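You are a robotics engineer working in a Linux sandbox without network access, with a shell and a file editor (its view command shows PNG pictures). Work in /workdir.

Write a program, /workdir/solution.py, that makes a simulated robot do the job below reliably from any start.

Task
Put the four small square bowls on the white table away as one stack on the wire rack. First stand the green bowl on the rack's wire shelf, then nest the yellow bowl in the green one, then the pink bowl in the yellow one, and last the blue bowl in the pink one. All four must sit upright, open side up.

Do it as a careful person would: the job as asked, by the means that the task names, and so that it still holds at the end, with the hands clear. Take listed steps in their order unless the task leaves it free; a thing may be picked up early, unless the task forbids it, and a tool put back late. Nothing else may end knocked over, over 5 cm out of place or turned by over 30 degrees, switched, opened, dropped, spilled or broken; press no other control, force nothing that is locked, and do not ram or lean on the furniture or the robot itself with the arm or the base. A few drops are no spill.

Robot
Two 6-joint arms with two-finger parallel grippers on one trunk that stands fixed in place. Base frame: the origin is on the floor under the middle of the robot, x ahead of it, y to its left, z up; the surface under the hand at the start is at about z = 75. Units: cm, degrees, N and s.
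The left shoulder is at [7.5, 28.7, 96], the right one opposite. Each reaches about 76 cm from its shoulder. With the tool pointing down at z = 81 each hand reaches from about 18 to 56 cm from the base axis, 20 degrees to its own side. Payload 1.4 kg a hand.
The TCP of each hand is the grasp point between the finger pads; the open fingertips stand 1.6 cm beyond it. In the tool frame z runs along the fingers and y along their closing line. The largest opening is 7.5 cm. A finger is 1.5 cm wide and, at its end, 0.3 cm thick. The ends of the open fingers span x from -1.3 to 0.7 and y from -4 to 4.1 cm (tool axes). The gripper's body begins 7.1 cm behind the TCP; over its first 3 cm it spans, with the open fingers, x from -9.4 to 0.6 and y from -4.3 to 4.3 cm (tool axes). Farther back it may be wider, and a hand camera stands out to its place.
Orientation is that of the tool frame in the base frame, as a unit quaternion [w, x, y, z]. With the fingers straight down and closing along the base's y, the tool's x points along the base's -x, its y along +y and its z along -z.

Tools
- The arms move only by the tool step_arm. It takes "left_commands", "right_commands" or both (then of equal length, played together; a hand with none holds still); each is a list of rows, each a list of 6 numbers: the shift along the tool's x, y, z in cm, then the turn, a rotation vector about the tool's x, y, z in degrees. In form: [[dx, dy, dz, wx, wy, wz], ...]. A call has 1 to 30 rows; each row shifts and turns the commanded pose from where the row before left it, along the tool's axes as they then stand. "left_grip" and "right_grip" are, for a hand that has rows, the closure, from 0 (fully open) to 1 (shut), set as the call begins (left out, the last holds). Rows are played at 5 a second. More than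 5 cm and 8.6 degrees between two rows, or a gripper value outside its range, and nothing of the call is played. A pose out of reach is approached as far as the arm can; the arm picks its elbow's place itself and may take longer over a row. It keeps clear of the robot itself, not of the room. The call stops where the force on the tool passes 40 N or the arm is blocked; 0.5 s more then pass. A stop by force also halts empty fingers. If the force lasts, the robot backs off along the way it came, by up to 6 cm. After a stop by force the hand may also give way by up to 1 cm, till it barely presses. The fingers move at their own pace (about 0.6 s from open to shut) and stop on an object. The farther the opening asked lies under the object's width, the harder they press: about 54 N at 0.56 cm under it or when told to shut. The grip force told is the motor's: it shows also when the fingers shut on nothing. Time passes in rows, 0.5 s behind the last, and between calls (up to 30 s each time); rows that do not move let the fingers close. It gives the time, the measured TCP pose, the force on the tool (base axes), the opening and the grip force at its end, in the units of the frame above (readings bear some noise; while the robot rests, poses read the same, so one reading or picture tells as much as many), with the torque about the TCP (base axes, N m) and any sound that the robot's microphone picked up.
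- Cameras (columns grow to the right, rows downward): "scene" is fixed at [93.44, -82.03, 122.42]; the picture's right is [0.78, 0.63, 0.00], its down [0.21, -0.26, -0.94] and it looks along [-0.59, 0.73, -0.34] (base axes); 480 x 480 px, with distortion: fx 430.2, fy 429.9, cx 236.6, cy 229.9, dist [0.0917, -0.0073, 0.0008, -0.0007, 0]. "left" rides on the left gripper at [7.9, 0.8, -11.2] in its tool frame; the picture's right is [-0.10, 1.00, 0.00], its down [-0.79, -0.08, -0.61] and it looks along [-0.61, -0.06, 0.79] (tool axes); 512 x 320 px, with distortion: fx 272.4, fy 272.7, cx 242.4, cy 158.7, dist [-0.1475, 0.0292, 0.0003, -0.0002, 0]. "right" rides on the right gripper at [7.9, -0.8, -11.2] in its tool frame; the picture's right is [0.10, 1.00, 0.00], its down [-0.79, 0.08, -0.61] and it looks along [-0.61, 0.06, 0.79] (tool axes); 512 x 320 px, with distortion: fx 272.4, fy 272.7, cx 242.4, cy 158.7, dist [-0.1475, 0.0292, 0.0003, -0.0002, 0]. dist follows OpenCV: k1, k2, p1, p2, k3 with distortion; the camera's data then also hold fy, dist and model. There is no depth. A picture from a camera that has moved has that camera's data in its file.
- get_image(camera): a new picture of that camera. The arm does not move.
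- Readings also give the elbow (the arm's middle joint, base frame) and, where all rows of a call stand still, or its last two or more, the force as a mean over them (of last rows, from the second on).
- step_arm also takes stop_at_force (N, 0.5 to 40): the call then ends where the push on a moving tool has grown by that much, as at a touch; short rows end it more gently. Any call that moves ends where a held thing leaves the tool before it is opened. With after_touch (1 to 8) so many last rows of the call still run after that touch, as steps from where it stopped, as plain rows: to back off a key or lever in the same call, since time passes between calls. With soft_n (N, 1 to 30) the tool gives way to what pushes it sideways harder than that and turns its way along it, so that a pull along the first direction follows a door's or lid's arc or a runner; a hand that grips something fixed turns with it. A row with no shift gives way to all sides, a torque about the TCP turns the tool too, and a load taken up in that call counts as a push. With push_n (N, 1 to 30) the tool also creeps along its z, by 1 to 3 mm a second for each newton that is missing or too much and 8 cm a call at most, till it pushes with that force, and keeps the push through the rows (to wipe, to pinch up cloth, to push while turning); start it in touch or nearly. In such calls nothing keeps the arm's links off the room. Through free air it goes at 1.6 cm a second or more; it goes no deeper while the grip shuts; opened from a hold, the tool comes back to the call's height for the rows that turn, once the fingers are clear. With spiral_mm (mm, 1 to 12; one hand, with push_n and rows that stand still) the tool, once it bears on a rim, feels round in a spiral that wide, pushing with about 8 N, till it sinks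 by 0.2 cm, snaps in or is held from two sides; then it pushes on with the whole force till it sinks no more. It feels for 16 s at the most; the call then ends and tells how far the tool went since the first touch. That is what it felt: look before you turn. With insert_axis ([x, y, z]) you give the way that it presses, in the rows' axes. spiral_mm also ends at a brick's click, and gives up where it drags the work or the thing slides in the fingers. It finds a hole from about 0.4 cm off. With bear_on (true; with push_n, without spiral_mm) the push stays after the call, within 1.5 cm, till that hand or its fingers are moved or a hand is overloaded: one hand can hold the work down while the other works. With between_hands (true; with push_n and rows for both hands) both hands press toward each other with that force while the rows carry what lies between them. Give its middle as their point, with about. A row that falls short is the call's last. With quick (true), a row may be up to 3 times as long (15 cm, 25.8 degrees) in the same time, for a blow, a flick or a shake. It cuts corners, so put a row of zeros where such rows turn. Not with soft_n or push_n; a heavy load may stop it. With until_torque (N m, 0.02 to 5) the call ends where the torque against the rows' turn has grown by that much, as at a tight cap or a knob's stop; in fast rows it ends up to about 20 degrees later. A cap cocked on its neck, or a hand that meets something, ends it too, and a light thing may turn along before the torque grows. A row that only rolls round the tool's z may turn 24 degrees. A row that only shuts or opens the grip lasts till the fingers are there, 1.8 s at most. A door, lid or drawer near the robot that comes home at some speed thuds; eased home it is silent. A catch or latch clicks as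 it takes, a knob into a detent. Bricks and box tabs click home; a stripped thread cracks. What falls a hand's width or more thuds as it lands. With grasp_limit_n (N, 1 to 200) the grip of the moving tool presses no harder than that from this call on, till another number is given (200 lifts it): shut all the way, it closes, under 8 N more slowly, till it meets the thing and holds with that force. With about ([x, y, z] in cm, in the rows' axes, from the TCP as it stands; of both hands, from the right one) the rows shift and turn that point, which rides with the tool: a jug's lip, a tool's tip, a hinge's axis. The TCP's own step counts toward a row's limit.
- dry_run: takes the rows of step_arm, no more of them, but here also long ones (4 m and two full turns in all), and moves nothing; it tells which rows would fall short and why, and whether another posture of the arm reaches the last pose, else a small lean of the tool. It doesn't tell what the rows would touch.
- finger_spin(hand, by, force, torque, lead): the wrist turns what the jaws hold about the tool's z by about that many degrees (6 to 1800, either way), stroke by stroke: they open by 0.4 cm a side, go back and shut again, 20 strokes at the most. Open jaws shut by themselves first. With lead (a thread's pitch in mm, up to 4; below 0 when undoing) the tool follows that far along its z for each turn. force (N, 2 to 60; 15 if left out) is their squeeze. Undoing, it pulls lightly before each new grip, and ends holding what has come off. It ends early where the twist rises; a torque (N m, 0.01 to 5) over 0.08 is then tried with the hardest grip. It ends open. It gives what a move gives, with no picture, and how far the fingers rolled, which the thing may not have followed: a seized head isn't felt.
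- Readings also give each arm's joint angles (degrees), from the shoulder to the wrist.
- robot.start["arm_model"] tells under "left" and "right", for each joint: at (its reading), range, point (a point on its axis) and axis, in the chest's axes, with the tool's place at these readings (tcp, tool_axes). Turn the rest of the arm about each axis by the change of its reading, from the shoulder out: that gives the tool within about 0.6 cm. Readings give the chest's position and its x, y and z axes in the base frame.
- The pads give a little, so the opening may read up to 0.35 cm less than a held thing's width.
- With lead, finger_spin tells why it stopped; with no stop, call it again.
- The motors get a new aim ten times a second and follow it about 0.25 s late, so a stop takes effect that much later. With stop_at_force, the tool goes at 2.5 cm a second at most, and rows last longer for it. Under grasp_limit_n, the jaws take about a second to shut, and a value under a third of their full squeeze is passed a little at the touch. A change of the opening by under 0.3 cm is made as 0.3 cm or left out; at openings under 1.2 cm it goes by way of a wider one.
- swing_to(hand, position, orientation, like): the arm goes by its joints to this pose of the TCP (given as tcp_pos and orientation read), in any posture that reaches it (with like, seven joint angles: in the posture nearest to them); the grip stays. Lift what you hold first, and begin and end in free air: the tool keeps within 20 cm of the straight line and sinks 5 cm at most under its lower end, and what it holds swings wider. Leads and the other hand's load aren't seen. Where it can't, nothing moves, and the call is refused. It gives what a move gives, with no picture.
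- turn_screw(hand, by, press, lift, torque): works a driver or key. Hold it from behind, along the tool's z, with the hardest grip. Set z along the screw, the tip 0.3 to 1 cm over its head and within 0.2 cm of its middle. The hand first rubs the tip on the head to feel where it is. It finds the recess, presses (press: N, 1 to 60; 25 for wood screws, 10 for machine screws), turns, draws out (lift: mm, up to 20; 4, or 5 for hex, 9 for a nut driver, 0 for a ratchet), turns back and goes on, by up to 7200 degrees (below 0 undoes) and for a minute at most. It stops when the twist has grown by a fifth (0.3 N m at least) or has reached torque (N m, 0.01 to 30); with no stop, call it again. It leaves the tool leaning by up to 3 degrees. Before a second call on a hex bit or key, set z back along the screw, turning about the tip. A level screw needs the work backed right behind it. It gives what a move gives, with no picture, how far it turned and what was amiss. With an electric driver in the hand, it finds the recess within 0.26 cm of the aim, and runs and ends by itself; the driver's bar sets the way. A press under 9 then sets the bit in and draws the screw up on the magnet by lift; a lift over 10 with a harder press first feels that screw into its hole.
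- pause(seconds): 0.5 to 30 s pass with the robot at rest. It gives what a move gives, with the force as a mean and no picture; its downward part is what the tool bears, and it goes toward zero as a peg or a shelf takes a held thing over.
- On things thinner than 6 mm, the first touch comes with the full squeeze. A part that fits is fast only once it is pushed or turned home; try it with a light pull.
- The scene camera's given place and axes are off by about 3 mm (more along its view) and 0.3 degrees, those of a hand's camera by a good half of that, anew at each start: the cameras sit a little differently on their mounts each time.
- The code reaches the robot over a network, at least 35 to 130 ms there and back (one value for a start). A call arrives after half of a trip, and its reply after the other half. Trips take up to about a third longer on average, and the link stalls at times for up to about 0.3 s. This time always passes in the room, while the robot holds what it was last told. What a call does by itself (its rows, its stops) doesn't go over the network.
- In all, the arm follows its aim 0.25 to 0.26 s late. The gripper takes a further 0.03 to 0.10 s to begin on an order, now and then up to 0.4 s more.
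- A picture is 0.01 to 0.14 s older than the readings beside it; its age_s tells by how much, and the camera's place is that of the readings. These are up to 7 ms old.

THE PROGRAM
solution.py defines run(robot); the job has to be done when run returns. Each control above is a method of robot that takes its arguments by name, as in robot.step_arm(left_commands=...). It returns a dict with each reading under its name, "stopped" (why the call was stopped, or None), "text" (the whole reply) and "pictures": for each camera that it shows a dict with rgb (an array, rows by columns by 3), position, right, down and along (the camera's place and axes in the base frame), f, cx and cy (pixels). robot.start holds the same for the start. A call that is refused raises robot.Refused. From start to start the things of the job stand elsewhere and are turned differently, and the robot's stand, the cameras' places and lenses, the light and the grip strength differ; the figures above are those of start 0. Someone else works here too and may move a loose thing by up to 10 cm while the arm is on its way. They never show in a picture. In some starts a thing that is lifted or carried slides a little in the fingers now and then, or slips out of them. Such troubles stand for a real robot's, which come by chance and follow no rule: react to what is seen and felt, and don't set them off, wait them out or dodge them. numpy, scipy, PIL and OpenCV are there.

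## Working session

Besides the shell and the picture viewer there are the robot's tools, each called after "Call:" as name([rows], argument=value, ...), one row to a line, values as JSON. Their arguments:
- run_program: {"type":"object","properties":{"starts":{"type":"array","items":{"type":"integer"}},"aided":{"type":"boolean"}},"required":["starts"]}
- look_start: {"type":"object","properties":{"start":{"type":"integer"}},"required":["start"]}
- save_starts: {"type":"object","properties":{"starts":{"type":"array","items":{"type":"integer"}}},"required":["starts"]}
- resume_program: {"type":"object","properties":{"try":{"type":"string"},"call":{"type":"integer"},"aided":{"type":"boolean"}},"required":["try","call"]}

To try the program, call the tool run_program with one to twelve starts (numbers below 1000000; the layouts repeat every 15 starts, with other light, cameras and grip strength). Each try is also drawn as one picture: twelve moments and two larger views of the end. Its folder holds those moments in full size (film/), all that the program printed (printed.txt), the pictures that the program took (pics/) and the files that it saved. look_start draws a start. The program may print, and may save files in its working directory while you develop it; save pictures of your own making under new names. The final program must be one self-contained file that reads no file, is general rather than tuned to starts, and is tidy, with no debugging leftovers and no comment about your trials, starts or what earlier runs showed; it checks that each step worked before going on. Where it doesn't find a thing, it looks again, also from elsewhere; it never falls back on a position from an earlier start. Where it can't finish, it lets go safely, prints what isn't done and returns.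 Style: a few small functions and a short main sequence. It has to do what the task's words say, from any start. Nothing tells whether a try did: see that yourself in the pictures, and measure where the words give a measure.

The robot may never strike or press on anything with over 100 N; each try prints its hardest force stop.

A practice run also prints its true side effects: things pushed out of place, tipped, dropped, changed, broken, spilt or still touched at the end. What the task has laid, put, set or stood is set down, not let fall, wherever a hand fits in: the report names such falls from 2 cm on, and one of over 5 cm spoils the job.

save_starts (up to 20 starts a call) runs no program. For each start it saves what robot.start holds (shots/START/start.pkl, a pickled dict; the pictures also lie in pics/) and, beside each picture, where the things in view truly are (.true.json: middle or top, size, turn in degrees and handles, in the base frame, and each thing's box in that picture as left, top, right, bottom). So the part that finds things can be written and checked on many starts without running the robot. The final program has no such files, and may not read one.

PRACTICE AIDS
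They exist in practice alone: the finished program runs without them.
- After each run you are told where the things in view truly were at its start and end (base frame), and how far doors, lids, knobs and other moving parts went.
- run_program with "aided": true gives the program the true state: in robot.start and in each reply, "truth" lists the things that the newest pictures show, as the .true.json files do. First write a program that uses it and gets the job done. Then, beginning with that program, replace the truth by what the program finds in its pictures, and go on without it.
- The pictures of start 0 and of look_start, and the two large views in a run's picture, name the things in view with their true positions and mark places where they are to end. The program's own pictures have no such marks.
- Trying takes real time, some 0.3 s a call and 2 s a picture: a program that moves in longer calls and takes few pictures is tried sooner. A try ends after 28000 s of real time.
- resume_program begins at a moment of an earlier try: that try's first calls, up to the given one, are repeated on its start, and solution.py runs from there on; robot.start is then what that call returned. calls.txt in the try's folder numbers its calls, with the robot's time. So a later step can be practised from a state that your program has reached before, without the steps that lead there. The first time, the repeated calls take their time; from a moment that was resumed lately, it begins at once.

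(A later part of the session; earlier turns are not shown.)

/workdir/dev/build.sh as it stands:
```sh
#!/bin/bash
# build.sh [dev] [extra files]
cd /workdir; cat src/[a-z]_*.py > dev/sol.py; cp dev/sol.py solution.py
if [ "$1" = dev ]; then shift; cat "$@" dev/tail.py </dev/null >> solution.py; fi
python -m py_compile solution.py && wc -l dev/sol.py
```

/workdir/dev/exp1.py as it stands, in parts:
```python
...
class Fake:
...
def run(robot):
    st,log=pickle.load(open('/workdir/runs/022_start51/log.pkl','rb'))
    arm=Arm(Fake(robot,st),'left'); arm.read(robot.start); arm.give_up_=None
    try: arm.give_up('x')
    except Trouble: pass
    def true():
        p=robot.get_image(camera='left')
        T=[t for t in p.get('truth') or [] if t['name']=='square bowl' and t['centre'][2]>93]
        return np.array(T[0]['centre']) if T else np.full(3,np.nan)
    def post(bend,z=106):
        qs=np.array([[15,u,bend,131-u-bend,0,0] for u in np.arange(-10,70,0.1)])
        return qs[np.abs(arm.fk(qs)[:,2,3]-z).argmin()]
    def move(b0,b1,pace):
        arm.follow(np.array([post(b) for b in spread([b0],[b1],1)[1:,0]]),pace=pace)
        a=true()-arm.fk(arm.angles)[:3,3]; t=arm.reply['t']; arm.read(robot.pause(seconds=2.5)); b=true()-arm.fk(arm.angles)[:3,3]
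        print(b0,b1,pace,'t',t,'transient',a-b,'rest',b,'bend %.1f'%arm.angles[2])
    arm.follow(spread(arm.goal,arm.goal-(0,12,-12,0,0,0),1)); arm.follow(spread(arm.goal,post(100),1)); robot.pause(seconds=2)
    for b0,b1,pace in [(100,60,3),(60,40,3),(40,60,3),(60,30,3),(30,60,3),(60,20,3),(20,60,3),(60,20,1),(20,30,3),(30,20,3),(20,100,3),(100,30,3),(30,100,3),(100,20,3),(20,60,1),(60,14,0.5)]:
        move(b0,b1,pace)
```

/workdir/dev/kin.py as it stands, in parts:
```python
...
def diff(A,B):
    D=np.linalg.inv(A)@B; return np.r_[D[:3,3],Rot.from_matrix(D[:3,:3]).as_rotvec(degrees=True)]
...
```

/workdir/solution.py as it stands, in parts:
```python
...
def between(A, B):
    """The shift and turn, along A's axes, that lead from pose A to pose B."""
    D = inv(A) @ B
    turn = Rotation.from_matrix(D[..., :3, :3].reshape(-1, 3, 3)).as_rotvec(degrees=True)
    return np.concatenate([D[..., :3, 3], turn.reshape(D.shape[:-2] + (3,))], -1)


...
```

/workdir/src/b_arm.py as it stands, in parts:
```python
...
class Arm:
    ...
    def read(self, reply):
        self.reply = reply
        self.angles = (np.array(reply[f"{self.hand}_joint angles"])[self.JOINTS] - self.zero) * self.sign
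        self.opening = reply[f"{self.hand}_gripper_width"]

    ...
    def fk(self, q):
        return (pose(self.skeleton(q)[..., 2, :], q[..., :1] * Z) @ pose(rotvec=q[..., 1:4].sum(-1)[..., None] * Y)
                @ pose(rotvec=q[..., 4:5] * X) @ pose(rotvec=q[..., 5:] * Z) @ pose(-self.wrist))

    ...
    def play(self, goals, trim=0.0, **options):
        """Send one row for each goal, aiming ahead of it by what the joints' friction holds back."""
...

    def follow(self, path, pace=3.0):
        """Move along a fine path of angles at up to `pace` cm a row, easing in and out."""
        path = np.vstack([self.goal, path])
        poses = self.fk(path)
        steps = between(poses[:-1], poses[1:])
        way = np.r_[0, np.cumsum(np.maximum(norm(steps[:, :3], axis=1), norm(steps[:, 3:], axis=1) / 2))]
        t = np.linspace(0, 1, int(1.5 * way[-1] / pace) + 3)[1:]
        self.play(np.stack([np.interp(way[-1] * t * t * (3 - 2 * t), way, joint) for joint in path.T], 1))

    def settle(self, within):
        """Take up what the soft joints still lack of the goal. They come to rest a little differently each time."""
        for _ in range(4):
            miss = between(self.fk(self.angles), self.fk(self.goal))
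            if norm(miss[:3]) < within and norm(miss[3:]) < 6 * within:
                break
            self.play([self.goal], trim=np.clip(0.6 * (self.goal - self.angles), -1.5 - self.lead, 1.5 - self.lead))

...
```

```bash
cd /workdir && cat src/e_world.py src/f_plan.py
```

```text
# ---------------------------------------------------------------- what is known of the room

# How far things may be from where they are believed to be: three shifts, then three turns.
FLEX = (0.2, 0.2, 0.2, 0.35, 0.35, 0.35)      # a tool, anew in each posture
STANDING = (5, 5, 0.05, 0.5, 0.5, 30)         # a bowl that stands somewhere on a level surface
PUSHED = (1.5, 1.5, 0.05, 0.5, 0.5, 20)       # a bowl that something may have happened to
SET_DOWN = (1, 1, 0.1, 3, 3, 8)               # a bowl that has just been stood somewhere
RELEASED = (0.4, 0.4, 0.8, 6, 6, 3)           # a bowl that has just been let go in the stack
SEATED = (0.08, 0.08, 0.1, 1, 1, 1)           # a bowl that has slipped home in the stack
STUCK = (0.8, 0.8, 1, 9, 9, 20)               # a bowl that lies in the stack anyhow
JOSTLED = (0.7, 0.7, 0.03, 0.5, 0.5, 4)       # the stack, once another bowl is put in
GRIPPED = (0.25, 0.1, 0.25, 2, 2, 2)          # the tool on a bowl's wall
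SLID = (0.6, 0.1, 0.6, 2, 10, 3)              # the same, after the bowl has slid
ARM_ERROR = (0.7, 0.7, 0.7, 2.2, 2.2, 2.2, 1, 1, 1)    # the six joint readings, then the arm's place
# Boxes (middle, half size) round the robot's beam, and round the rack's shelf and end frames in the rack's frame.
BEAM = ((4.3, 0, 83), (12.4, 43.3, 3.3))
RACK_BOXES = ([((0, 0, 14.6), (16, 10.4, 0.5))] + [((x, 0, 16), (0.6, 10.5, 1.1)) for x in (-15.75, 15.75)]
              + [((x, y, 8), (0.6, 0.6, 8)) for x in (-15.75, 15.75) for y in (-9.95, 9.95)])


class Belief:
    """A joint Gaussian over the errors of the arms, of the scene camera and of the bowls' poses."""

    def __init__(self):
        self.slots, self.anchors, self.mean, self.cov = {}, {}, np.zeros(0), np.zeros((0, 0))

    def reset(self, name, sigma, anchor=np.eye(4), on=None):
        """Believe anew that something is at a pose, which may be relative to the thing it stands on."""
        if name not in self.slots:
            self.slots[name] = len(self.mean) + np.arange(len(sigma))
            self.mean, self.cov = np.r_[self.mean, np.zeros(len(sigma))], block_diag(self.cov, np.eye(len(sigma)))
        i, self.anchors[name] = self.slots[name], (anchor, on)
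        self.mean[i] = self.cov[i] = self.cov[:, i] = 0
        self.loosen(name, sigma)

    def loosen(self, name, sigma):
        self.cov[self.slots[name], self.slots[name]] += np.square(sigma)

    def error(self, name, x=None):
        return (self.mean if x is None else x)[..., self.slots[name]]

    def pose(self, name, x=None):
        anchor, on = self.anchors[name]
        return (self.pose(on, x) if on else np.eye(4)) @ anchor @ nudge(self.error(name, x))

    def tool(self, arm, q, x=None):
        """Where the tool truly is when the joints read q."""
        error = self.error(arm.hand, x)
        return pose(error[..., 6:]) @ arm.fk(q + error[..., :6]) @ self.pose(f"{arm.hand} flex", x)

    def aim(self, arm, T):
        """What the joints read when the tool truly is at T."""
        error = self.error(arm.hand)
        return arm.ik(pose(-error[6:]) @ T @ inv(self.pose(f"{arm.hand} flex"))) - error[:6]

    def camera(self, view, x=None):
        return self.tool(view.arm, view.angles, x) @ view.arm.mount if view.arm else self.pose("scene", x)

    def observe(self, view, colour, held=False):
        """Fit a bowl where it is expected and take that in. None if it isn't seen there."""
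        def seen(x):
            if held:
                return inv(self.pose("grasp", x) @ view.arm.mount)
            return inv(self.camera(view, x)) @ self.pose(colour, x)

        if not held and self.camera(view)[2, 3] < self.pose(colour)[2, 3] + 1:
            return None
        guess = seen(self.mean)
        _, H = linearise(lambda x: between(guess, seen(x)), self.mean)
        fit, x = view.fit(colour, guess, H @ self.cov @ H.T), self.mean
        if not fit:
            return None
        for _ in range(3):
            miss, H = linearise(lambda x: between(fit.pose, seen(x)) @ fit.evidence[:, :6].T + fit.evidence[:, 6], x)
            miss, doubt = miss + H @ (self.mean - x), H @ self.cov @ H.T + np.eye(6)
            gain = self.cov @ H.T @ inv(doubt)
            x = self.mean - gain @ miss
        surprise = miss @ inv(doubt) @ miss
        if surprise > 30:
            return None
        self.mean, self.cov = x, self.cov - gain @ doubt @ gain.T
        return fit._replace(cost=fit.cost + surprise / 25)


class World:
    """The robot, and what it has seen of the rack and the bowls."""

    def __init__(self, robot):
        self.robot, self.belief = robot, Belief()
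        self.arms = [Arm(robot, hand) for hand in ("left", "right")]
        self.casts = {name: colour_cast(picture["rgb"]) for name, picture in robot.start["pictures"].items()}
        self.shots, self.stack, self.lost = [], [], set(ORDER)
        self.rack = self.held = self.holder = None
        self.tried = []                  # where the tool has gone to take the present bowl; a retry goes elsewhere
        self.table = np.zeros((0, 2))    # the outline of the part of the table that things were seen to stand on
        self.belief.reset("scene", (0.3, 0.3, 0.5, 0.3, 0.3, 0.3), camera_pose(robot.start["pictures"]["scene"]))
        for arm in self.arms:
            self.belief.reset(arm.hand, ARM_ERROR)
            self.belief.reset(f"{arm.hand} flex", FLEX)

    def bowl(self, colour):
        return self.belief.pose(colour)

    def standing(self):
        return [colour for colour in ORDER if colour in self.belief.slots and colour != self.held]

    def due(self):
        return ORDER[len(self.stack)]

    def in_stack(self, colour):
        return bool(self.stack) and self.bowl(colour)[2, 3] > SHELF + NEST / 2

    def add_to_stack(self, colour):
        if self.stack:
            self.belief.reset(colour, SEATED, pose(NEST * Z), on=self.stack[-1])
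        self.stack.append(colour)

    def doubt_top(self):
        """Count the top bowl as not yet nested, so that it is judged anew."""
        if len(self.stack) > 1:
            top = self.stack.pop()
            self.belief.reset(top, STUCK, pose(NEST * Z), on=self.stack[-1])

    def doubt(self, colour):
        """Count a bowl as lost until it is seen again, and allow for its having been pushed."""
        self.lost.add(colour)
        if colour in self.stack:
            self.belief.loosen(self.stack[0], PUSHED)
        elif colour in self.belief.slots:
            self.belief.loosen(colour, STUCK if self.in_stack(colour) else PUSHED)

    def tool(self, arm):
        return self.belief.tool(arm, arm.goal)

    def other(self, arm):
        return self.arms[1 - self.arms.index(arm)]

    def look(self, arm=None):
        """Take a picture, with an arm's camera or the scene's, and return the bowls that it shows."""
        name = arm.hand if arm else "scene"
        view = View(self.robot.get_image(camera=name)["pictures"][name], self.casts[name], arm)
        if arm:
            self.belief.reset(f"{arm.hand} flex", FLEX)
        fits = {colour: self.belief.observe(view, colour) for colour in self.standing()[::-1]}
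        for colour in ORDER:
            cost = fits[colour].cost if fits.get(colour) else 9 if colour in self.lost else 1.5
            if cost > 0.8 and colour not in self.stack[:-1] + [self.held]:
                fits[colour] = self.find(view, colour, cost - 0.3) or fits.get(colour)
        if arm and arm is self.holder:
            fits[self.held] = self.check_hold(view)
        self.shots.append((view, self.belief.camera(view)))
        seen = {colour for colour, fit in fits.items() if fit}
        self.lost -= seen | {self.belief.anchors[colour][1] for colour in seen}
        return seen

    def guesses(self, view, colour):
        """Where the patches of a colour would put that bowl, as arguments for resetting the belief."""
        camera = self.belief.camera(view)
        lowest, under = (self.stack[0], len(self.stack) - 1) if colour in self.stack else (colour, 0)
        levels = (SHELF,) if colour in self.stack else (TABLE, SHELF)
        for blob, level in itertools.product(view.blobs(colour)[:3], levels):
            ray = camera[:3, :3] @ np.r_[(np.argwhere(blob).mean(0)[::-1] - view.centre) / view.f, 1]
            depth = (level + (RIM + under * NEST if under else RIM / 2) - camera[2, 3]) / ray[2]
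            x, y, _ = camera[:3, 3] + depth * ray
            if depth > 0 and 0 < x < 110 and abs(y) < 110 and 10 < blob.sum() * (depth / view.f) ** 2 < 160:
                yield from ((lowest, STANDING, upright(x, y, level, yaw)) for yaw in (0, 30, 60))
        if self.stack and colour in self.lost and ORDER.index(colour) == len(self.stack):
            yield from ((colour, STUCK, upright(0, 0, 1.5, yaw), self.stack[-1]) for yaw in (0, 30, 60))

    def find(self, view, colour, worst):
        """Search a picture for a bowl on the table, on the shelf or in the stack. The stack is found by its top."""
        found = []
        for guess in self.guesses(view, colour):
            trial = copy.deepcopy(self.belief)
            trial.reset(*guess)
            fit = trial.observe(view, colour)
            if fit and fit.share > 0.3 and fit.cost < worst:
                found.append((fit, trial))
        best, self.belief = min(found, key=lambda f: f[0].cost - f[0].share, default=(None, self.belief))
        return best

    def check_hold(self, view):
        """Measure how the held bowl lies in the fingers, which it may have slid in. False if it isn't there."""
        self.belief.loosen("grasp", np.multiply(SLID, 0.15))
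        if self.belief.observe(view, self.held, held=True):
            return True
        grasp = self.belief.pose("grasp")
        for turn in (0, 20, -20):
            trial = copy.deepcopy(self.belief)
            trial.reset("grasp", SLID, grasp @ pose(rotvec=turn * Y))
            if trial.observe(view, self.held, held=True):
                self.belief = trial
                return True
        return False

    def gap(self, arm, q, without=()):
        """How near the arm and its load come to anything at the readings q, leaving out the things `without`."""
        other = self.other(arm)
        boxes = [(pose(BEAM[0]), BEAM[1]), (pose(other.base + 100 * Z), (6, 6, 24))]
        boxes += [] if "table" in without else [(pose(), (300, 300, TABLE))]
        boxes += [(pose(centre), [r + 2] * 3) for centre, r in zip(*other.balls(other.goal)) if r > 3]
        boxes += [(self.bowl(c) @ pose(RIM / 2 * Z), (4.5, 4.5, RIM / 2)) for c in self.standing() if c not in without]
        if self.rack is None:
            boxes.append((pose((100, 0, TABLE)), (80, 200, 17)))
        else:
            boxes += [(self.rack @ pose(middle), half) for middle, half in RACK_BOXES]
        error = self.belief.error(arm.hand)
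        centres, radii = arm.balls(q + error[:6])
        rigid = finger_points(OPEN)
        if arm is self.holder and self.held not in without:
            rigid.append(apply(inv(self.belief.pose("grasp")), BOWL[::7]))
        points = np.concatenate([centres + error[6:], apply(self.belief.tool(arm, q), np.vstack(rigid))], -2)
        radii, least = np.r_[radii, np.zeros(points.shape[-2] - len(radii))], np.inf
        for T, half in boxes:
            d = np.abs(apply(inv(T), points)) - half
            least = np.minimum(least, (norm(np.maximum(d, 0), axis=-1) + np.minimum(d.max(-1), 0) - radii).min(-1))
        return least


# ---------------------------------------------------------------- moving about

def outward(arm, T):
    """The level direction from the arm's base to a pose."""
    d = (T[..., :3, 3] - arm.base) * (1, 1, 0)
    return d / norm(d, axis=-1, keepdims=True)


def glide(world, arm, T, within=0.25):
    """Move the tool in a straight line to T."""
    start = world.tool(arm)
    path = world.belief.aim(arm, start @ nudge(np.linspace(0, between(start, T), 20)[1:]))
    if arm.slack(path[-1]) < 0.1 or np.isnan(path).any():
        raise Trouble(f"the {arm.hand} arm cannot reach that far")
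    arm.follow(path, pace=1.3)
    arm.settle(within)


def detours(arm, q):
    """The joint readings q, and readings that hold the tool higher than that and nearer to the arm's base."""
    tool, shifts = arm.fk(q), grid((0, 5, 10, 16, 23), (0, 6, 13, 21))[1:]
    stops = arm.ik(pose(shifts[:, :1] * Z - shifts[:, 1:] * outward(arm, tool)) @ tool)
    return np.vstack([q, stops[np.isfinite(stops).all(1)].clip(arm.limits[0] + 4, arm.limits[1] - 4)])


def travel(world, arm, goal):
    """Move the arm to a tool pose, or to joint readings, by the shortest of a set of routes that keeps clear."""
    goal = world.belief.aim(arm, goal) if goal.ndim == 2 else goal
    if arm.slack(goal) < 0.1:
        raise Trouble(f"the {arm.hand} arm cannot reach that far")
    ends = np.array([arm.goal, goal])
    tools, end_gaps = arm.fk(ends), world.gap(arm, ends)

    @functools.lru_cache(None)
    def free(a, b, margin):
        q = spread(a, b, 2.5)
        away = norm(arm.fk(q)[:, None, :3, 3] - tools[:, :3, 3], axis=-1)
        return (world.gap(arm, q) > np.minimum(margin, (end_gaps - 0.4 + 0.15 * away).min(1))).all()

    routes = [np.array([ends[0], *stops, ends[1]]) for stops in itertools.product(*(detours(arm, q) for q in ends))]
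    routes.sort(key=lambda route: norm(np.diff(route, axis=0), axis=1).sum())
    for margin, route in itertools.product((3.5, 2), routes):
        if all(free(tuple(route[i]), tuple(route[i + 1]), margin) for i in (0, 2, 1)):
            arm.follow(np.vstack([spread(a, b, 1) for a, b in zip(route, route[1:])]))
            return arm.settle(0.7)
    raise Trouble(f"the {arm.hand} arm finds no free way")


def park(world, arm):
    """Fold the arm away to its own side, high over the table."""
    goal = np.array([45 * np.sign(arm.base[1]), -12, 92, 80, 0, 0])
    if np.abs(arm.goal - goal).max() > 3:
        travel(world, arm, goal)


def overlook(world, arm, point, swing=0):
    """Look down on a point from high up with an arm's camera, and return the bowls that are seen."""
    park(world, world.other(arm))
    towards = point - arm.base
    azimuth = np.degrees(np.arctan2(towards[1], towards[0])) + swing
    q = grid([azimuth], np.arange(-40, 41, 4), np.arange(30, 131, 4), np.arange(30, 99, 4), [0], [-swing])
    q = q[arm.slack(q) > 1]
    tools = world.belief.tool(arm, q)
    sight = apply(inv(tools @ arm.mount), point[None])[:, 0]
    cost = (np.abs(np.degrees(np.arctan2(sight[:, 1], sight[:, 2])) + 14) / 5 + np.abs(norm(sight, axis=1) - 36) / 12
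            + (180 - tilt_of(tools)) / 20 + np.maximum(102 - tools[:, 2, 3], 0) * 5)
    best = q[np.argsort(cost)[:60]]
    travel(world, arm, best[np.argmax(world.gap(arm, best) > 4)])
    return world.look(arm)


# ---------------------------------------------------------------- choosing grasps and places

PITCHES = grid((1, -1), np.arange(-15, 56, 5))    # the kinds of grasp: which way round, and how far pitched
AWKWARD = np.abs(PITCHES[:, 1] - 15) / 50
BACK = pose(-6.5 * Z)
LEANS = (0, 15, 30, 42)                           # how far the fingers may lean beyond a wall's slope
TIPS = np.arange(0, 13, 2)                        # how far a bowl may be tipped as it is let go
NO_WAY = -15                                      # the merit of a way that is out of reach
# The arm that takes a bowl, the tool's pose on the bowl before and after the fingers shut, and a place on the
# table if the bowl has to be passed on by way of one.
Plan = namedtuple("Plan", "arm approach hold stopover")


@functools.lru_cache(None)
def wall_grasps(depth=DEPTH, lean=0):
    """The tool's poses on a bowl, by kind and by wall: sloping with the wall, and pitched forward along it."""
    tools = np.array([from_axes([side * Y, side * X, -Z], (0, 0, 0)) @ pose(rotvec=-pitch * Y) @ pose((0.4, 0, -0.3))
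                      for side, pitch in PITCHES])
    tools[:, 2, 3] -= depth / 2 + apply(tools, finger_points(0)[0][:2])[..., 2].min(1)
    return QUARTERS @ pose((4.52, 0, RIM), WALL_SLOPE * Y) @ pose(-depth / 2 * Z, lean * Y) @ tools[:, None]


def raised(arm, T, height):
    """A pose above T, and a little towards the arm, where there is more reach."""
    return pose(height * (Z - 0.3 * outward(arm, T))) @ T


def tipped(arm, bowl, angle):
    """A bowl's pose, tipped towards the arm, which gives the arm more reach."""
    middle = (bowl @ pose(RIM / 2 * Z))[..., :3, 3]
    return pose(middle + 0.04 * angle * Z, angle * np.cross(outward(arm, bowl), Z)) @ pose(-middle) @ bowl


def over_rim(world, tools):
    """How high the fingers are over the rim of the stack's top bowl."""
    return apply(inv(world.bowl(world.stack[-1])) @ tools, np.vstack(finger_points(0)))[..., 2].min(-1) - RIM


def room(world, arm, tools, without):
    """By how many cm the arm can reach these tool poses, and those above and behind them, clear of other things."""
    q = world.belief.aim(arm, np.stack([tools, raised(arm, tools, HOVER), tools @ BACK], -3))
    spare = np.minimum(arm.slack(q).min(-1), 2)
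    ok = spare > 0
    spare[ok] = np.minimum(spare[ok], 2 * (world.gap(arm, q[ok], without).min(-1) - 0.7))
    return spare


def rooms(world, bowls, without, grasps=wall_grasps(), tip=0):
    """The room for taking or leaving bowls at these poses: by pose, arm, kind of grasp and wall."""
    spare = [room(world, arm, tipped(arm, bowls, tip)[..., None, None, :, :] @ grasps, without) for arm in world.arms]
    return np.where(np.stack(spare, -3) > 0.3, np.stack(spare, -3), -np.inf)


def rooms_on_rack(world, bowls):
    """The same for leaving bowls on the rack, where they may be tipped if there is no other way."""
    return np.maximum(rooms(world, bowls, ORDER), rooms(world, bowls, ORDER, tip=TIPS[-2]) - 1.5)


def merit(here, there):
    """How good each arm and kind of grasp is for carrying a bowl between two places with this much room."""
    return np.maximum(np.minimum(here.max(-1), there.max(-1)) - AWKWARD, NO_WAY)


def table_spots(world, colour):
    """Free places for a bowl among the things on the table, each turned another way; else where it last stood."""
    places = grid(np.arange(24, 80, 2.5), np.arange(-80, 81, 2.5))
    spots = upright(*places.T, TABLE, 37 * np.arange(len(places)))
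    from_rack = np.abs(apply(inv(world.rack), spots[:, :3, 3])[:, :2])
    free = (from_rack > (23.5, 17.5)).any(1) & (beyond(places, world.table) < 0)
    for other in set(world.standing()) - {colour}:
        free &= norm(places - world.bowl(other)[:2, 3], axis=1) > 12
    return spots[free][::free.sum() // 150 + 1] if free.any() else world.bowl(colour)[None]


class Ways:
    """The ways of taking a bowl away: straight from where it stands, or by way of a free place on the table.

    A bowl in the stack is gripped higher, clear of the rim below. For a very far one the fingers lean more than
    its wall does, and it tips into line as they shut.
    """

    def __init__(self, world, colour):
        depth, without = (SHALLOW, ORDER) if world.in_stack(colour) else (DEPTH, [colour])
        self.spots = table_spots(world, colour)
        self.midway = rooms(world, self.spots, [colour])
        heres = {lean: rooms(world, world.bowl(colour), without, wall_grasps(depth, lean)) for lean in LEANS}
        lean = max(LEANS, key=lambda lean: min(heres[lean].max(), 1.2) - lean / 100)
        self.here, self.approaches, self.holds = heres[lean], wall_grasps(depth, lean), wall_grasps(depth)
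        tools = world.bowl(colour) @ self.approaches
        if world.in_stack(colour):
            self.here += 4 * np.minimum(over_rim(world, tools) - 0.4, 0)
        for tool in world.tried:
            self.here -= 2 * (norm(between(tool, tools) / (3, 3, 3, 30, 30, 30), axis=-1) < 1)

    def merits(self, there):
        """How good they are for a place with this much room: first the straight way, then each of the others."""
        first, second = (merit(self.midway, end).max((-2, -1)) for end in (self.here, there))
        return np.r_[merit(self.here, there).max(), np.minimum(first, second) - 1.5]


def shelf_spot(world):
    """The place on the shelf, as near its middle as may be, to which all the bowls are brought most easily."""
    ways = [Ways(world, colour) for colour in ORDER]

    def ease(theres):
        merits = [way.merits(there).max() for way, there in zip(ways, theres)]
        return min(merits) + np.mean(merits)

    places = grid((-10, -8, -6, -3, 0, 3, 6, 8, 10), (-5.2, -4.2, -2.1, 0, 2.1, 4.2, 5.2))
    costs = (places[:, 0] / 10) ** 2 + 1.5 * (places[:, 1] / 5) ** 4 + np.abs(places[:, 1]) / 10
    best, ceiling = -np.inf, ease([np.full_like(ways[0].here, 2)] * 4)
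    for cost, (u, v) in zip(np.sort(costs), places[costs.argsort()]):
        if best < ceiling - cost:
            spots = world.rack @ upright(u, v, SHELF - TABLE, np.arange(0, 90, 15))
            for spot in spots:
                score = ease(rooms_on_rack(world, spot @ upright(0, 0, (0.5, 3, 4.5, 6), 0))) - cost
                if score > best:
                    best, chosen = score, spot
    return chosen


def choose(world, colour, goal):
    """The best plan for bringing a bowl to its goal."""
    ways, there = Ways(world, colour), rooms_on_rack(world, goal @ pose(1.4 * Z * bool(world.stack)))
    merits = ways.merits(there)
    if merits.max() <= NO_WAY:
        raise Trouble("no grasp reaches both the bowl and its place")
    way = merits.argmax()
    options = merit(ways.here, ways.midway[way - 1] if way else there)
    arm, kind = np.unravel_index(options.argmax(), options.shape)
    grasp = kind, ways.here[arm, kind].argmax()
    return Plan(world.arms[arm], ways.approaches[grasp], ways.holds[grasp], ways.spots[way - 1] if way else None)


def top_of_stack(world):
    """Where a bowl comes to stand, upright, in the top one of the stack."""
    top = world.bowl(world.stack[-1])
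    x, y, z = apply(top, (RIM * Z)[None])[0]
    return upright(x, y, z - RIM + NEST, yaw_of(top))


def best_turn(world, arm, goal):
    """Which of the four ways round the held bowl is best put at its goal."""
    spare = [room(world, arm, tipped(arm, goal, tip) @ QUARTERS @ world.belief.pose("grasp"), ORDER) for tip in TIPS]
    return QUARTERS[np.mean(spare, 0).argmax()]


def release_pose(world, arm, goal, nesting=False):
    """The tool's pose for letting the held bowl go just over its goal, tipped a little where the reach needs it.

    In nesting, the outer finger has to stay over the rim below, also where the stretched arm sags under its load.
    """
    tools = pose(0.3 * Z) @ np.array([tipped(arm, goal, tip) for tip in TIPS]) @ world.belief.pose("grasp")
    if nesting:
        sag = np.interp(norm(goal[:2, 3] - arm.base[:2]), (55, 62), (0, 0.35))
        tools[:, 2, 3] += np.maximum(0.75 + sag - over_rim(world, tools), 0)
    slack = arm.slack(world.belief.aim(arm, np.array([tools, raised(arm, tools, HOVER - nesting)]))).min(0)
    if slack.max() < 0.3:
        raise Trouble("the place is out of reach with the bowl held like this")
    return tools[np.argmax(np.minimum(slack, 0.8) - 0.01 * TIPS)]
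```

```bash
cd /workdir && cat src/g_main.py src/a_geo.py
```

```text
# ---------------------------------------------------------------- looking for things

def nearest_arms(world, point):
    return sorted(world.arms, key=lambda arm: norm(point - arm.base))


def locate(world, colour):
    """Look for a bowl where it was last seen, then with the scene camera, then all over the table."""
    def last_seen(swing):
        point = world.bowl(colour)[:3, 3]
        return colour in overlook(world, nearest_arms(world, point)[0], point, swing)

    world.doubt(colour)
    if colour in world.belief.slots and last_seen(0):
        return
    for arm in world.arms:
        park(world, arm)
    if colour in world.look() or colour in world.belief.slots and (last_seen(20) or last_seen(-20)):
        return
    for reach, arm, azimuth in itertools.product((45, 22), world.arms, np.radians((0, 40, -40, 75, -75))):
        if colour in overlook(world, arm, arm.base + (reach * np.cos(azimuth), reach * np.sin(azimuth), TABLE)):
            return
    raise Trouble(f"the {colour} bowl is nowhere to be seen")


def locate_rack(world):
    """Find the rack in the latest pictures, and look at it from above until it shows where it was expected."""
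    for swing in (0, 15, -15, 0):
        guess, _ = find_rack(world.shots[-3:])
        point = guess[:3, 3] + 12 * Z
        overlook(world, nearest_arms(world, point)[0], point, swing)
        rack, clarity = find_rack(world.shots[-4:])
        if clarity > 0.2 and norm(rack[:3, 3] - guess[:3, 3]) < 6:
            world.rack = rack
            return
    raise Trouble("the rack is nowhere to be seen")


def survey(world):
    """Find the rack, the top of the stack and the other bowls afresh."""
    for colour in set(ORDER) - set(world.stack[:-1]):
        world.doubt(colour)
    for arm in world.arms:
        park(world, arm)
    world.look()
    middle = np.mean([world.bowl(c)[:3, 3] for c in world.standing()] or [(45, 0, TABLE)], 0)
    for arm in nearest_arms(world, middle)[::-1]:
        overlook(world, arm, (middle + (50, np.clip(middle[1], -30, 30), TABLE)) / 2)
    locate_rack(world)
    for colour in reversed(ORDER):
        if colour in world.lost:
            locate(world, colour)
    feet = [*apply(world.rack, grid((-16, 16), (-10, 10), [0]))[:, :2], *(world.bowl(c)[:2, 3] for c in ORDER)]
    world.table = cv2.convexHull(np.float32([*world.table, *feet]))[:, 0].astype(float)


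def check_rack(world):
    """Make sure that the rack is still where it was; look closer if the scene camera casts doubt on that."""
    world.look()
    before, steps = world.rack, grid(np.arange(-12, 12.1, 0.5), np.arange(-12, 12.1, 0.5), np.arange(-16, 17, 4))
    scores = rack_scorer(*world.shots[-1], 1)(steps + (*before[:2, 3], yaw_of(before)))
    if scores.max() - scores[norm(steps / (2.5, 2.5, 10), axis=1) < 1].max() > 0.05:
        del world.shots[:-1]
        locate_rack(world)
        if norm(world.rack[:3, 3] - before[:3, 3]) > 2.5 or abs(world.rack[:3, 0] @ before[:3, 1]) > 0.15:
            raise Trouble("the rack has moved")


def check_bowl(world, arm, colour):
    """Make sure that a bowl is still about where it was."""
    before = world.bowl(colour)
    if colour not in world.look(arm):
        raise Trouble(f"the {colour} bowl is not in sight")
    change = between(before, world.bowl(colour))
    if norm(change[:3]) > 2.5 or norm(change[3:]) > 20:
        raise Trouble(f"the {colour} bowl has moved")


def check_load(world, arm):
    """Make sure that the bowl is still in the hand, and return the bowls that are seen."""
    if arm.opening < EMPTY:
        raise Trouble(f"the {world.held} bowl is not in the hand")
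    seen = world.look(arm)
    if world.held not in seen:
        raise Trouble(f"the {world.held} bowl does not lie in the hand as it should")
    return seen


def check_stack(world, arm):
    """With a bowl held over the stack, make sure that the stack is there; look from the side if the bowl hides it."""
    expected, hover = top_of_stack(world), world.tool(arm)
    if not set(world.stack) & check_load(world, arm):
        aside = (hover @ inv(world.belief.pose("grasp")) - hover)[:3, 3] * (2, 2, 0) - 6 * outward(arm, hover)
        travel(world, arm, pose(aside + Z) @ hover)
        if not set(world.stack) & check_load(world, arm):
            raise Trouble("the stack is not in sight")
        travel(world, arm, hover)
    if norm(between(expected, top_of_stack(world))[:3]) > 3:
        raise Trouble("the stack has moved")


def in_place(world, colour):
    """Whether a bowl sits upright where it belongs: on the shelf, or deep in the top bowl of the stack.

    Each new attempt is allowed a little more height, since it may be the bowls below that stand high.
    """
    bowl = world.bowl(colour)
    if world.stack:
        high = apply(bowl, (RIM * Z)[None])[0, 2] - (SHELF + len(world.stack) * NEST + RIM)
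        aside = norm((bowl - world.bowl(world.stack[-1]))[:2, 3])
        return abs(high) < 0.38 + 0.03 * len(world.tried) and aside < 1.5 and tilt_of(bowl) < 6
    offset = between(world.rack, bowl)[:3] - (SHELF - TABLE) * Z
    return (np.abs(offset) < (12, 7, 0.8)).all() and tilt_of(bowl) < 6


# ---------------------------------------------------------------- taking and leaving a bowl

def draw_out(world, arm):
    """If the bowl that has just been gripped stands under something, draw it out from there."""
    start, under = world.tool(arm), ["table", *world.stack]
    for way, heading in [(0, 0), *grid((3, 5.5, 8, 11), range(0, 360, 30))]:
        out = pose(way * upright(0, 0, 0, heading)[:3, 0] + 0.4 * Z) @ start
        path = world.belief.aim(arm, np.array([start, out, *(raised(arm, out, h) for h in (1.5, 3, HOVER))]))
        if arm.slack(path).min() > 0.2:
            drawn, lifted = world.gap(arm, np.linspace(path[0], path[1], 6), under), world.gap(arm, path[2:], under)
            if lifted.min() > 1.3 and drawn.min() > min(drawn[0] - 0.3, 1):
                if way:
                    glide(world, arm, out, within=np.inf)
                return


def lift(world, arm):
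    """Raise the bowl that has just been gripped; out of the stack, straight up at first if the arm can."""
    stacked = world.in_stack(world.held)
    if not stacked:
        draw_out(world, arm)
    start = world.tool(arm)
    if stacked and arm.slack(world.belief.aim(arm, pose(3 * Z) @ start)) > 0.1:
        glide(world, arm, pose(3 * Z) @ start, within=np.inf)
    glide(world, arm, raised(arm, start, HOVER), within=1)


def pick(world, colour, plan):
    """Bring the fingers round a bowl's wall, looking on the way, then grip and lift it."""
    arm, grasp = plan.arm, plan.approach
    world.tried.append(world.bowl(colour) @ grasp)
    park(world, world.other(arm))
    travel(world, arm, world.bowl(colour) @ grasp @ BACK)
    check_bowl(world, arm, colour)
    glide(world, arm, world.bowl(colour) @ grasp)
    check_bowl(world, arm, colour)
    if norm(between(world.belief.tool(arm, arm.angles), world.bowl(colour) @ grasp)[:3]) > 0.3:
        glide(world, arm, world.bowl(colour) @ grasp)
    arm.grip(0)
    world.held, world.holder = colour, arm
    world.belief.reset("grasp", GRIPPED, plan.hold)
    lift(world, arm)
    check_load(world, arm)


def back_off(world, arm, tool):
    """Draw the open fingers back from a pose, or up from it if the arm cannot go back."""
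    reachable = arm.slack(world.belief.aim(arm, tool @ BACK)) > 0.1
    glide(world, arm, tool @ BACK if reachable else raised(arm, tool, HOVER - 1), within=1)


def let_go(world, arm, opening):
    """Open the fingers and draw them away, upwards at first so that they don't drag the bowl."""
    arm.grip(opening)
    world.held = world.holder = None
    tool = world.tool(arm)
    glide(world, arm, raised(arm, tool, 2), within=np.inf)
    back_off(world, arm, tool)
    arm.grip(OPEN)


def bring_over(world, arm, spot):
    """Carry the held bowl to just over a spot, and return the spot turned the way round that the bowl will stand."""
    spot = spot @ best_turn(world, arm, spot)
    travel(world, arm, raised(arm, release_pose(world, arm, spot), HOVER))
    return spot


def set_down(world, arm, spot):
    """Stand the held bowl at a spot on the shelf or on the table."""
    spot = bring_over(world, arm, spot)
    world.look(arm)
    glide(world, arm, raised(arm, release_pose(world, arm, spot), 1))
    glide(world, arm, release_pose(world, arm, spot), within=np.inf)
    world.belief.reset(world.held, SET_DOWN, spot)
    let_go(world, arm, OPEN)


def nest(world, arm):
    """Lower the held bowl into the stack until the outer finger is just over the rim, and let it slip home."""
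    def over_stack(height):
        return raised(arm, release_pose(world, arm, top_of_stack(world) @ turn, nesting=True), height)

    turn = best_turn(world, arm, top_of_stack(world))
    travel(world, arm, over_stack(HOVER - 1))
    check_stack(world, arm)
    glide(world, arm, over_stack(1.5))
    check_load(world, arm)
    glide(world, arm, over_stack(0), within=0.5)
    world.belief.loosen(world.stack[0], JOSTLED)
    world.belief.reset(world.held, RELEASED, pose(NEST * Z), on=world.stack[-1])
    let_go(world, arm, OPEN / 2)


def put_back(world, arm):
    """Stand the held bowl at a free place on the table, the nearest that the arm gets to easily."""
    spots = table_spots(world, world.held)
    spare = room(world, arm, spots[:, None] @ QUARTERS @ world.belief.pose("grasp"), [world.held]).max(1)
    for spot in spots[np.argsort(norm(spots[:, :2, 3] - world.tool(arm)[:2, 3], axis=1) / 40 - spare)[:12]]:
        with contextlib.suppress(Trouble):
            set_down(world, arm, spot)
        if arm.opening < EMPTY or not world.holder:
            return
    raise Trouble(f"there is no way to put the {world.held} bowl down")


def free_hands(world):
    """Put down what is still held, and draw the open fingers back from whatever they are at."""
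    if world.holder and world.holder.opening > EMPTY:
        put_back(world, world.holder)
    world.held = world.holder = None
    for arm in world.arms:
        arm.grip(OPEN)
        if world.gap(arm, arm.goal) < 1.5:
            back_off(world, arm, world.tool(arm))


# ---------------------------------------------------------------- the job

def carry(world, colour):
    """Carry a bowl to its place, or to a spot on the table from which that is reached, and see where it ends up."""
    goal = top_of_stack(world) if world.stack else shelf_spot(world)
    plan = choose(world, colour, goal)
    arm = plan.arm
    pick(world, colour, plan)
    if plan.stopover is not None:
        set_down(world, arm, plan.stopover)
    elif world.stack:
        nest(world, arm)
    else:
        bring_over(world, arm, goal)
        check_rack(world)
        check_load(world, arm)
        set_down(world, arm, goal)
    if colour not in world.look(arm):
        locate(world, colour)


def take_out(world, colour):
    """Have a second look at a bowl that seems to have stuck in the stack. If it has, stand it on the table again."""
    locate(world, colour)
    if not in_place(world, colour):
        pick(world, colour, choose(world, colour, top_of_stack(world)))
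        free_hands(world)
        world.doubt_top()
        survey(world)


def advance(world):
    """Take the next step with the bowl whose turn it is."""
    colour = world.due()
    if in_place(world, colour):
        world.add_to_stack(colour)
    elif world.in_stack(colour):
        take_out(world, colour)
    else:
        carry(world, colour)


def put_away(world, colour):
    """Work until a bowl is in its place. After a mishap, free the hands, look afresh and go on from there."""
    world.tried.clear()
    for mishaps in range(6):
        try:
            if mishaps == 1 and not world.holder:
                free_hands(world)
                locate(world, world.due())
            elif mishaps:
                free_hands(world)
                survey(world)
            for _ in range(7):
                advance(world)
                if colour in world.stack:
                    return
            reason = "it does not sit right"
        except Trouble as trouble:
            reason = trouble
    raise Trouble(f"the {colour} bowl could not be put in its place: {reason}")


def run(robot):
    world = World(robot)
    try:
        for arm in world.arms:
            arm.rise_to(SAFE_HEIGHT)
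            arm.grip(OPEN)
        survey(world)
        for colour in ORDER:
            put_away(world, colour)
    except Trouble as trouble:
        print(f"Not put away: {', '.join(ORDER[len(world.stack):])}, because {trouble}.")
    try:
        free_hands(world)
        for arm in world.arms:
            park(world, arm)
    except Trouble as trouble:
        print(f"The hands are not clear, because {trouble}.")
"""Stack the four square bowls on the wire rack: green, then yellow, pink and blue nested in it.

The bowls are wider than the jaws open, so each is pinched by the middle of one wall. The scene camera tells roughly
where things are; every grasp and every release is aimed and checked with the camera of the hand that does it.
Lengths are in cm, angles in degrees, and poses are 4 x 4 matrices (or arrays of them).
"""
import contextlib
import copy
import functools
import itertools
from collections import namedtuple

import cv2
import numpy as np
from numpy.linalg import inv, norm
from scipy import ndimage
from scipy.linalg import block_diag
from scipy.spatial.transform import Rotation

ORDER = ("green", "yellow", "pink", "blue")
TABLE = 75.0
SHELF = TABLE + 14.9
SAFE_HEIGHT = 99.0    # a hand this high is clear of the rack, wherever that stands
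RIM = 4.4             # a bowl's height
WALL_SLOPE = 17.0
NEST = 0.97           # how much higher a nested bowl stands than the one that holds it
DEPTH = 1.5           # how far under the rim the fingers reach
SHALLOW = 1.1         # the same, on a bowl that lies in another
OPEN = 3.0            # the opening of the jaws round a wall
EMPTY = 0.1           # jaws that shut further than this hold nothing
HOVER = 4.8           # the height over its place from which a bowl is set down
# A bowl's outside as rings: height, half width, exponent of the rounded square.
BOWL_RINGS = [(4.4, 4.60, 2.8), (4.2, 4.65, 2.8), (3.0, 4.35, 2.9), (2.0, 4.05, 2.95),
              (1.3, 3.69, 3.5), (0.7, 3.19, 4.1), (0.35, 2.73, 4.4), (0.0, 2.15, 4.4)]
# The rack's bars from the middle of its footprint: one end, the other end, thickness.
RACK_BARS = ([((x, y, 0.5), (x, y, 14.0), 1.15) for x in (-15.75, 15.75) for y in (-9.95, 9.95)]
             + [((x, -9.5, 16.55), (x, 9.5, 16.55), 1.1) for x in (-15.75, 15.75)]
             + [((-15, y, 15.0), (15, y, 15.0), 0.8) for y in (-9.9, 9.9)])
RACK_WIRES = [((-13, y, 14.8), (13, y, 14.8), 0.0) for y in (-6.6, -3.3, 0, 3.3, 6.6)]


class Trouble(Exception):
    """A step did not work."""


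# ---------------------------------------------------------------- geometry

def pose(position=(0, 0, 0), rotvec=(0, 0, 0)):
    """The pose, or array of poses, with this position and rotation vector."""
    position, rotvec = np.broadcast_arrays(np.asarray(position, float), np.asarray(rotvec, float))
    turn = Rotation.from_rotvec(rotvec.reshape(-1, 3).copy(), degrees=True).as_matrix()
    T = np.zeros(position.shape[:-1] + (4, 4))
    T[..., :3, :3], T[..., :3, 3], T[..., 3, 3] = turn.reshape(T.shape[:-2] + (3, 3)), position, 1
    return T


def from_axes(axes, position):
    return pose(position, Rotation.from_matrix(np.transpose(axes)).as_rotvec(degrees=True))


def upright(x, y, z, yaw):
    x, y, z, yaw = np.broadcast_arrays(x, y, z, yaw)
    return pose(np.stack([x, y, z], -1), yaw[..., None] * Z)


def nudge(step):
    return pose(step[..., :3], step[..., 3:6])


def between(A, B):
    """The shift and turn, along A's axes, that lead from pose A to pose B."""
    D = inv(A) @ B
    turn = Rotation.from_matrix(D[..., :3, :3].reshape(-1, 3, 3)).as_rotvec(degrees=True)
    return np.concatenate([D[..., :3, 3], turn.reshape(D.shape[:-2] + (3,))], -1)


def apply(T, points):
    return points @ np.swapaxes(T[..., :3, :3], -1, -2) + T[..., None, :3, 3]


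def tilt_of(T):
    return np.degrees(np.arccos(np.clip(T[..., 2, 2], -1, 1)))


def yaw_of(T):
    return np.degrees(np.arctan2(T[1, 0], T[0, 0]))


def grid(*axes):
    return np.array(list(itertools.product(*axes)), float)


def spread(a, b, step):
    """Points from a to b, at most a step apart."""
    return np.linspace(a, b, int(norm(np.subtract(b, a)) / step) + 2)


def ring(height, half, exponent, count):
    a = np.linspace(0, 2 * np.pi, count, endpoint=False)
    r = half / (np.abs(np.cos(a)) ** exponent + np.abs(np.sin(a)) ** exponent) ** (1 / exponent)
    return np.stack([r * np.cos(a), r * np.sin(a), np.full(count, height)], 1)


def linearise(f, x, step=0.01):
    """The value and the Jacobian of a function that takes a batch of vectors."""
    y = f(x + np.vstack([np.zeros(len(x)), step * np.eye(len(x))]))
    return y[0], (y[1:] - y[0]).T / step


X, Y, Z = np.eye(3)
BOWL = np.vstack([ring(*r, 56) for r in BOWL_RINGS])
QUARTERS = upright(0, 0, 0, np.arange(0, 360, 90))
```

```bash
cd /workdir && cp -r src src_v4 && python - <<'E'
p='src/b_arm.py'
s=open(p).read()
old=s[s.index('    def follow(self'):s.index('    def settle(self')]
new='''    def follow(self, path, pace=3.0):
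        """Move along a fine path of angles at up to `pace` cm a row, easing in and out.

        A nearly straight elbow is moved slowly, since the hand would swing wide of its readings.
        """
        path = np.vstack([self.goal, path])
        poses = self.fk(path)
        steps = between(poses[:-1], poses[1:]) / pace
        elbow = np.abs(np.diff(500 / np.maximum(path[:, 2], 10)))
        rows = np.r_[0, np.cumsum(np.max([norm(steps[:, :3], axis=1), norm(steps[:, 3:], axis=1) / 2, elbow], 0))]
        t = np.linspace(0, 1, int(1.5 * rows[-1]) + 3)[1:]
        self.play(np.stack([np.interp(rows[-1] * t * t * (3 - 2 * t), rows, joint) for joint in path.T], 1))

'''
open(p,'w').write(s.replace(old,new))
p='dev/exp1.py'
s=open(p).read()
s=s[:s.index('    for b0,b1,pace in')]+'''    for b0,b1,pace in [(100,60,3),(60,20,3),(20,60,3),(60,14,3),(14,30,3),(30,20,3),(20,14,1.3),(14,25,1.3),(25,100,3),(100,25,3),(25,100,3),(100,16,3),(16,11,1.3),(11,60,3)]:
        move(b0,b1,pace)
'''
open(p,'w').write(s)
E
dev/build.sh && cat dev/exp1.py >> solution.py && tail -5 solution.py
```

```text
1223 dev/sol.py
        a=true()-arm.fk(arm.angles)[:3,3]; t=arm.reply['t']; arm.read(robot.pause(seconds=2.5)); b=true()-arm.fk(arm.angles)[:3,3]
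        print(b0,b1,pace,'t',t,'transient',a-b,'rest',b,'bend %.1f'%arm.angles[2])
    arm.follow(spread(arm.goal,arm.goal-(0,12,-12,0,0,0),1)); arm.follow(spread(arm.goal,post(100),1)); robot.pause(seconds=2)
    for b0,b1,pace in [(100,60,3),(60,20,3),(20,60,3),(60,14,3),(14,30,3),(30,20,3),(20,14,1.3),(14,25,1.3),(25,100,3),(100,25,3),(25,100,3),(100,16,3),(16,11,1.3),(11,60,3)]:
        move(b0,b1,pace)
```

Call:
resume_program(try="022_start51", call=130, aided=true)

```text
start 51: the program crashed; ended at 407 s after 60 calls; force stops 1, the hardest at 40 N; side effects: yellow bowl is still touched; picture: runs/027_start51/film.png
truly, at the start (base frame, cm): square bowl middle [65.5, -31.8, 77.2], turned 150.0 degrees; wire rack top [73.0, 6.6, 89.9], turned -90.0 degrees; square bowl middle [32.2, 8.0, 77.2], turned 8.0 degrees; green bowl top [65.5, -31.8, 75.4], turned 150.0 degrees; square bowl middle [48.4, 18.1, 77.2], turned 141.0 degrees; yellow bowl top [32.2, 8.0, 75.4], turned 8.0 degrees; square bowl middle [48.1, -2.9, 77.2], turned 30.0 degrees; pink bowl top [48.4, 18.1, 75.4], turned 141.0 degrees
truly, at the end (base frame, cm): square bowl middle [70.5, 7.8, 92.1], turned -176.0 degrees; square bowl middle [60.2, 47.8, 96.3], turned -167.0 degrees; green bowl top [70.5, 7.8, 90.3], turned -176.0 degrees; square bowl middle [48.4, 18.1, 77.2], turned 141.0 degrees; yellow bowl top [60.0, 47.2, 94.7], turned -167.0 degrees; square bowl middle [48.1, -2.9, 77.2], turned 30.0 degrees; pink bowl top [48.4, 18.1, 75.4], turned 141.0 degrees; wire rack middle [73.2, 6.2, 83.5], turned -90.0 degrees
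100 60 3 t 287.1 transient [0. 0. 0.] rest [-1.21  2.92 -5.4 ] bend 61.2
60 20 3 t 296.1 transient [-0.03 -0.01 -0.03] rest [-1.54  2.71 -5.55] bend 21.5
20 60 3 t 305.1 transient [0. 0. 0.] rest [-1.3   2.93 -5.37] bend 59.8
60 14 3 t 318.1 transient [ 0.  -0.1  0.1] rest [-2.01  2.65 -5.98] bend 14.5
14 30 3 t 327.9 transient [0. 0. 0.] rest [-1.56  2.82 -5.65] bend 28.8
30 20 3 t 334.5 transient [ 0.  -0.1  0. ] rest [-1.58  2.82 -5.59] bend 21.6
20 14 1.3 t 341.9 transient [0.  0.  0.1] rest [-2.1   2.65 -5.94] bend 14.1
14 25 1.3 t 350.7 transient [0. 0. 0.] rest [-1.66  2.68 -5.66] bend 24.1
25 100 3 t 360.0 transient [-0.01 -0.07 -0.07] rest [-1.35  3.11 -5.25] bend 99.9
100 25 3 t 369.3 transient [-0.01  0.1   0.07] rest [-1.45  2.73 -5.5 ] bend 25.5
25 100 3 t 378.6 transient [0.  0.  0.1] rest [-1.32  3.03 -5.39] bend 99.9
100 16 3 t 391.8 transient [0. 0. 0.] rest [-1.81  2.66 -5.74] bend 18.1
16 11 1.3 t 400.2 transient [-0.01 -0.   -0.07] rest [-2.09  2.51 -5.97] bend 13.6
Traceback (most recent call last):
  File "solution.py", line 1248, in run
    move(b0,b1,pace)
    ~~~~^^^^^^^^^^^^
  File "solution.py", line 1243, in move
    arm.follow(np.array([post(b) for b in spread([b0],[b1],1)[1:,0]]),pace=pace)
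    ~~~~~~~~~~^^^^^^^^^^^^^^^^^^^^^^^^^^^^^^^^^^^^^^^^^^^^^^^^^^^^^^^^^^^^^^^^^^
  File "solution.py", line 241, in follow
    self.play(np.stack([np.interp(rows[-1] * t * t * (3 - 2 * t), rows, joint) for joint in path.T], 1))
    ~~~~~~~~~^^^^^^^^^^^^^^^^^^^^^^^^^^^^^^^^^^^^^^^^^^^^^^^^^^^^^^^^^^^^^^^^^^^^^^^^^^^^^^^^^^^^^^^^^^^
  File "solution.py", line 219, in play
    self.give_up(self.reply["stopped"] or "it fell short")
    ~~~~~~~~~~~~^^^^^^^^^^^^^^^^^^^^^^^^^^^^^^^^^^^^^^^^^^
  File "solution.py", line 228, in give_up
    raise Trouble(f"the {self.hand} arm was stopped ({reason})")
<run_path>.Trouble: the left arm was stopped (stopped in row 11 (left hand): the force on the tool passed its limit at 40 N (the readings are from after the stop); the commanded pose is now the measured one)
```

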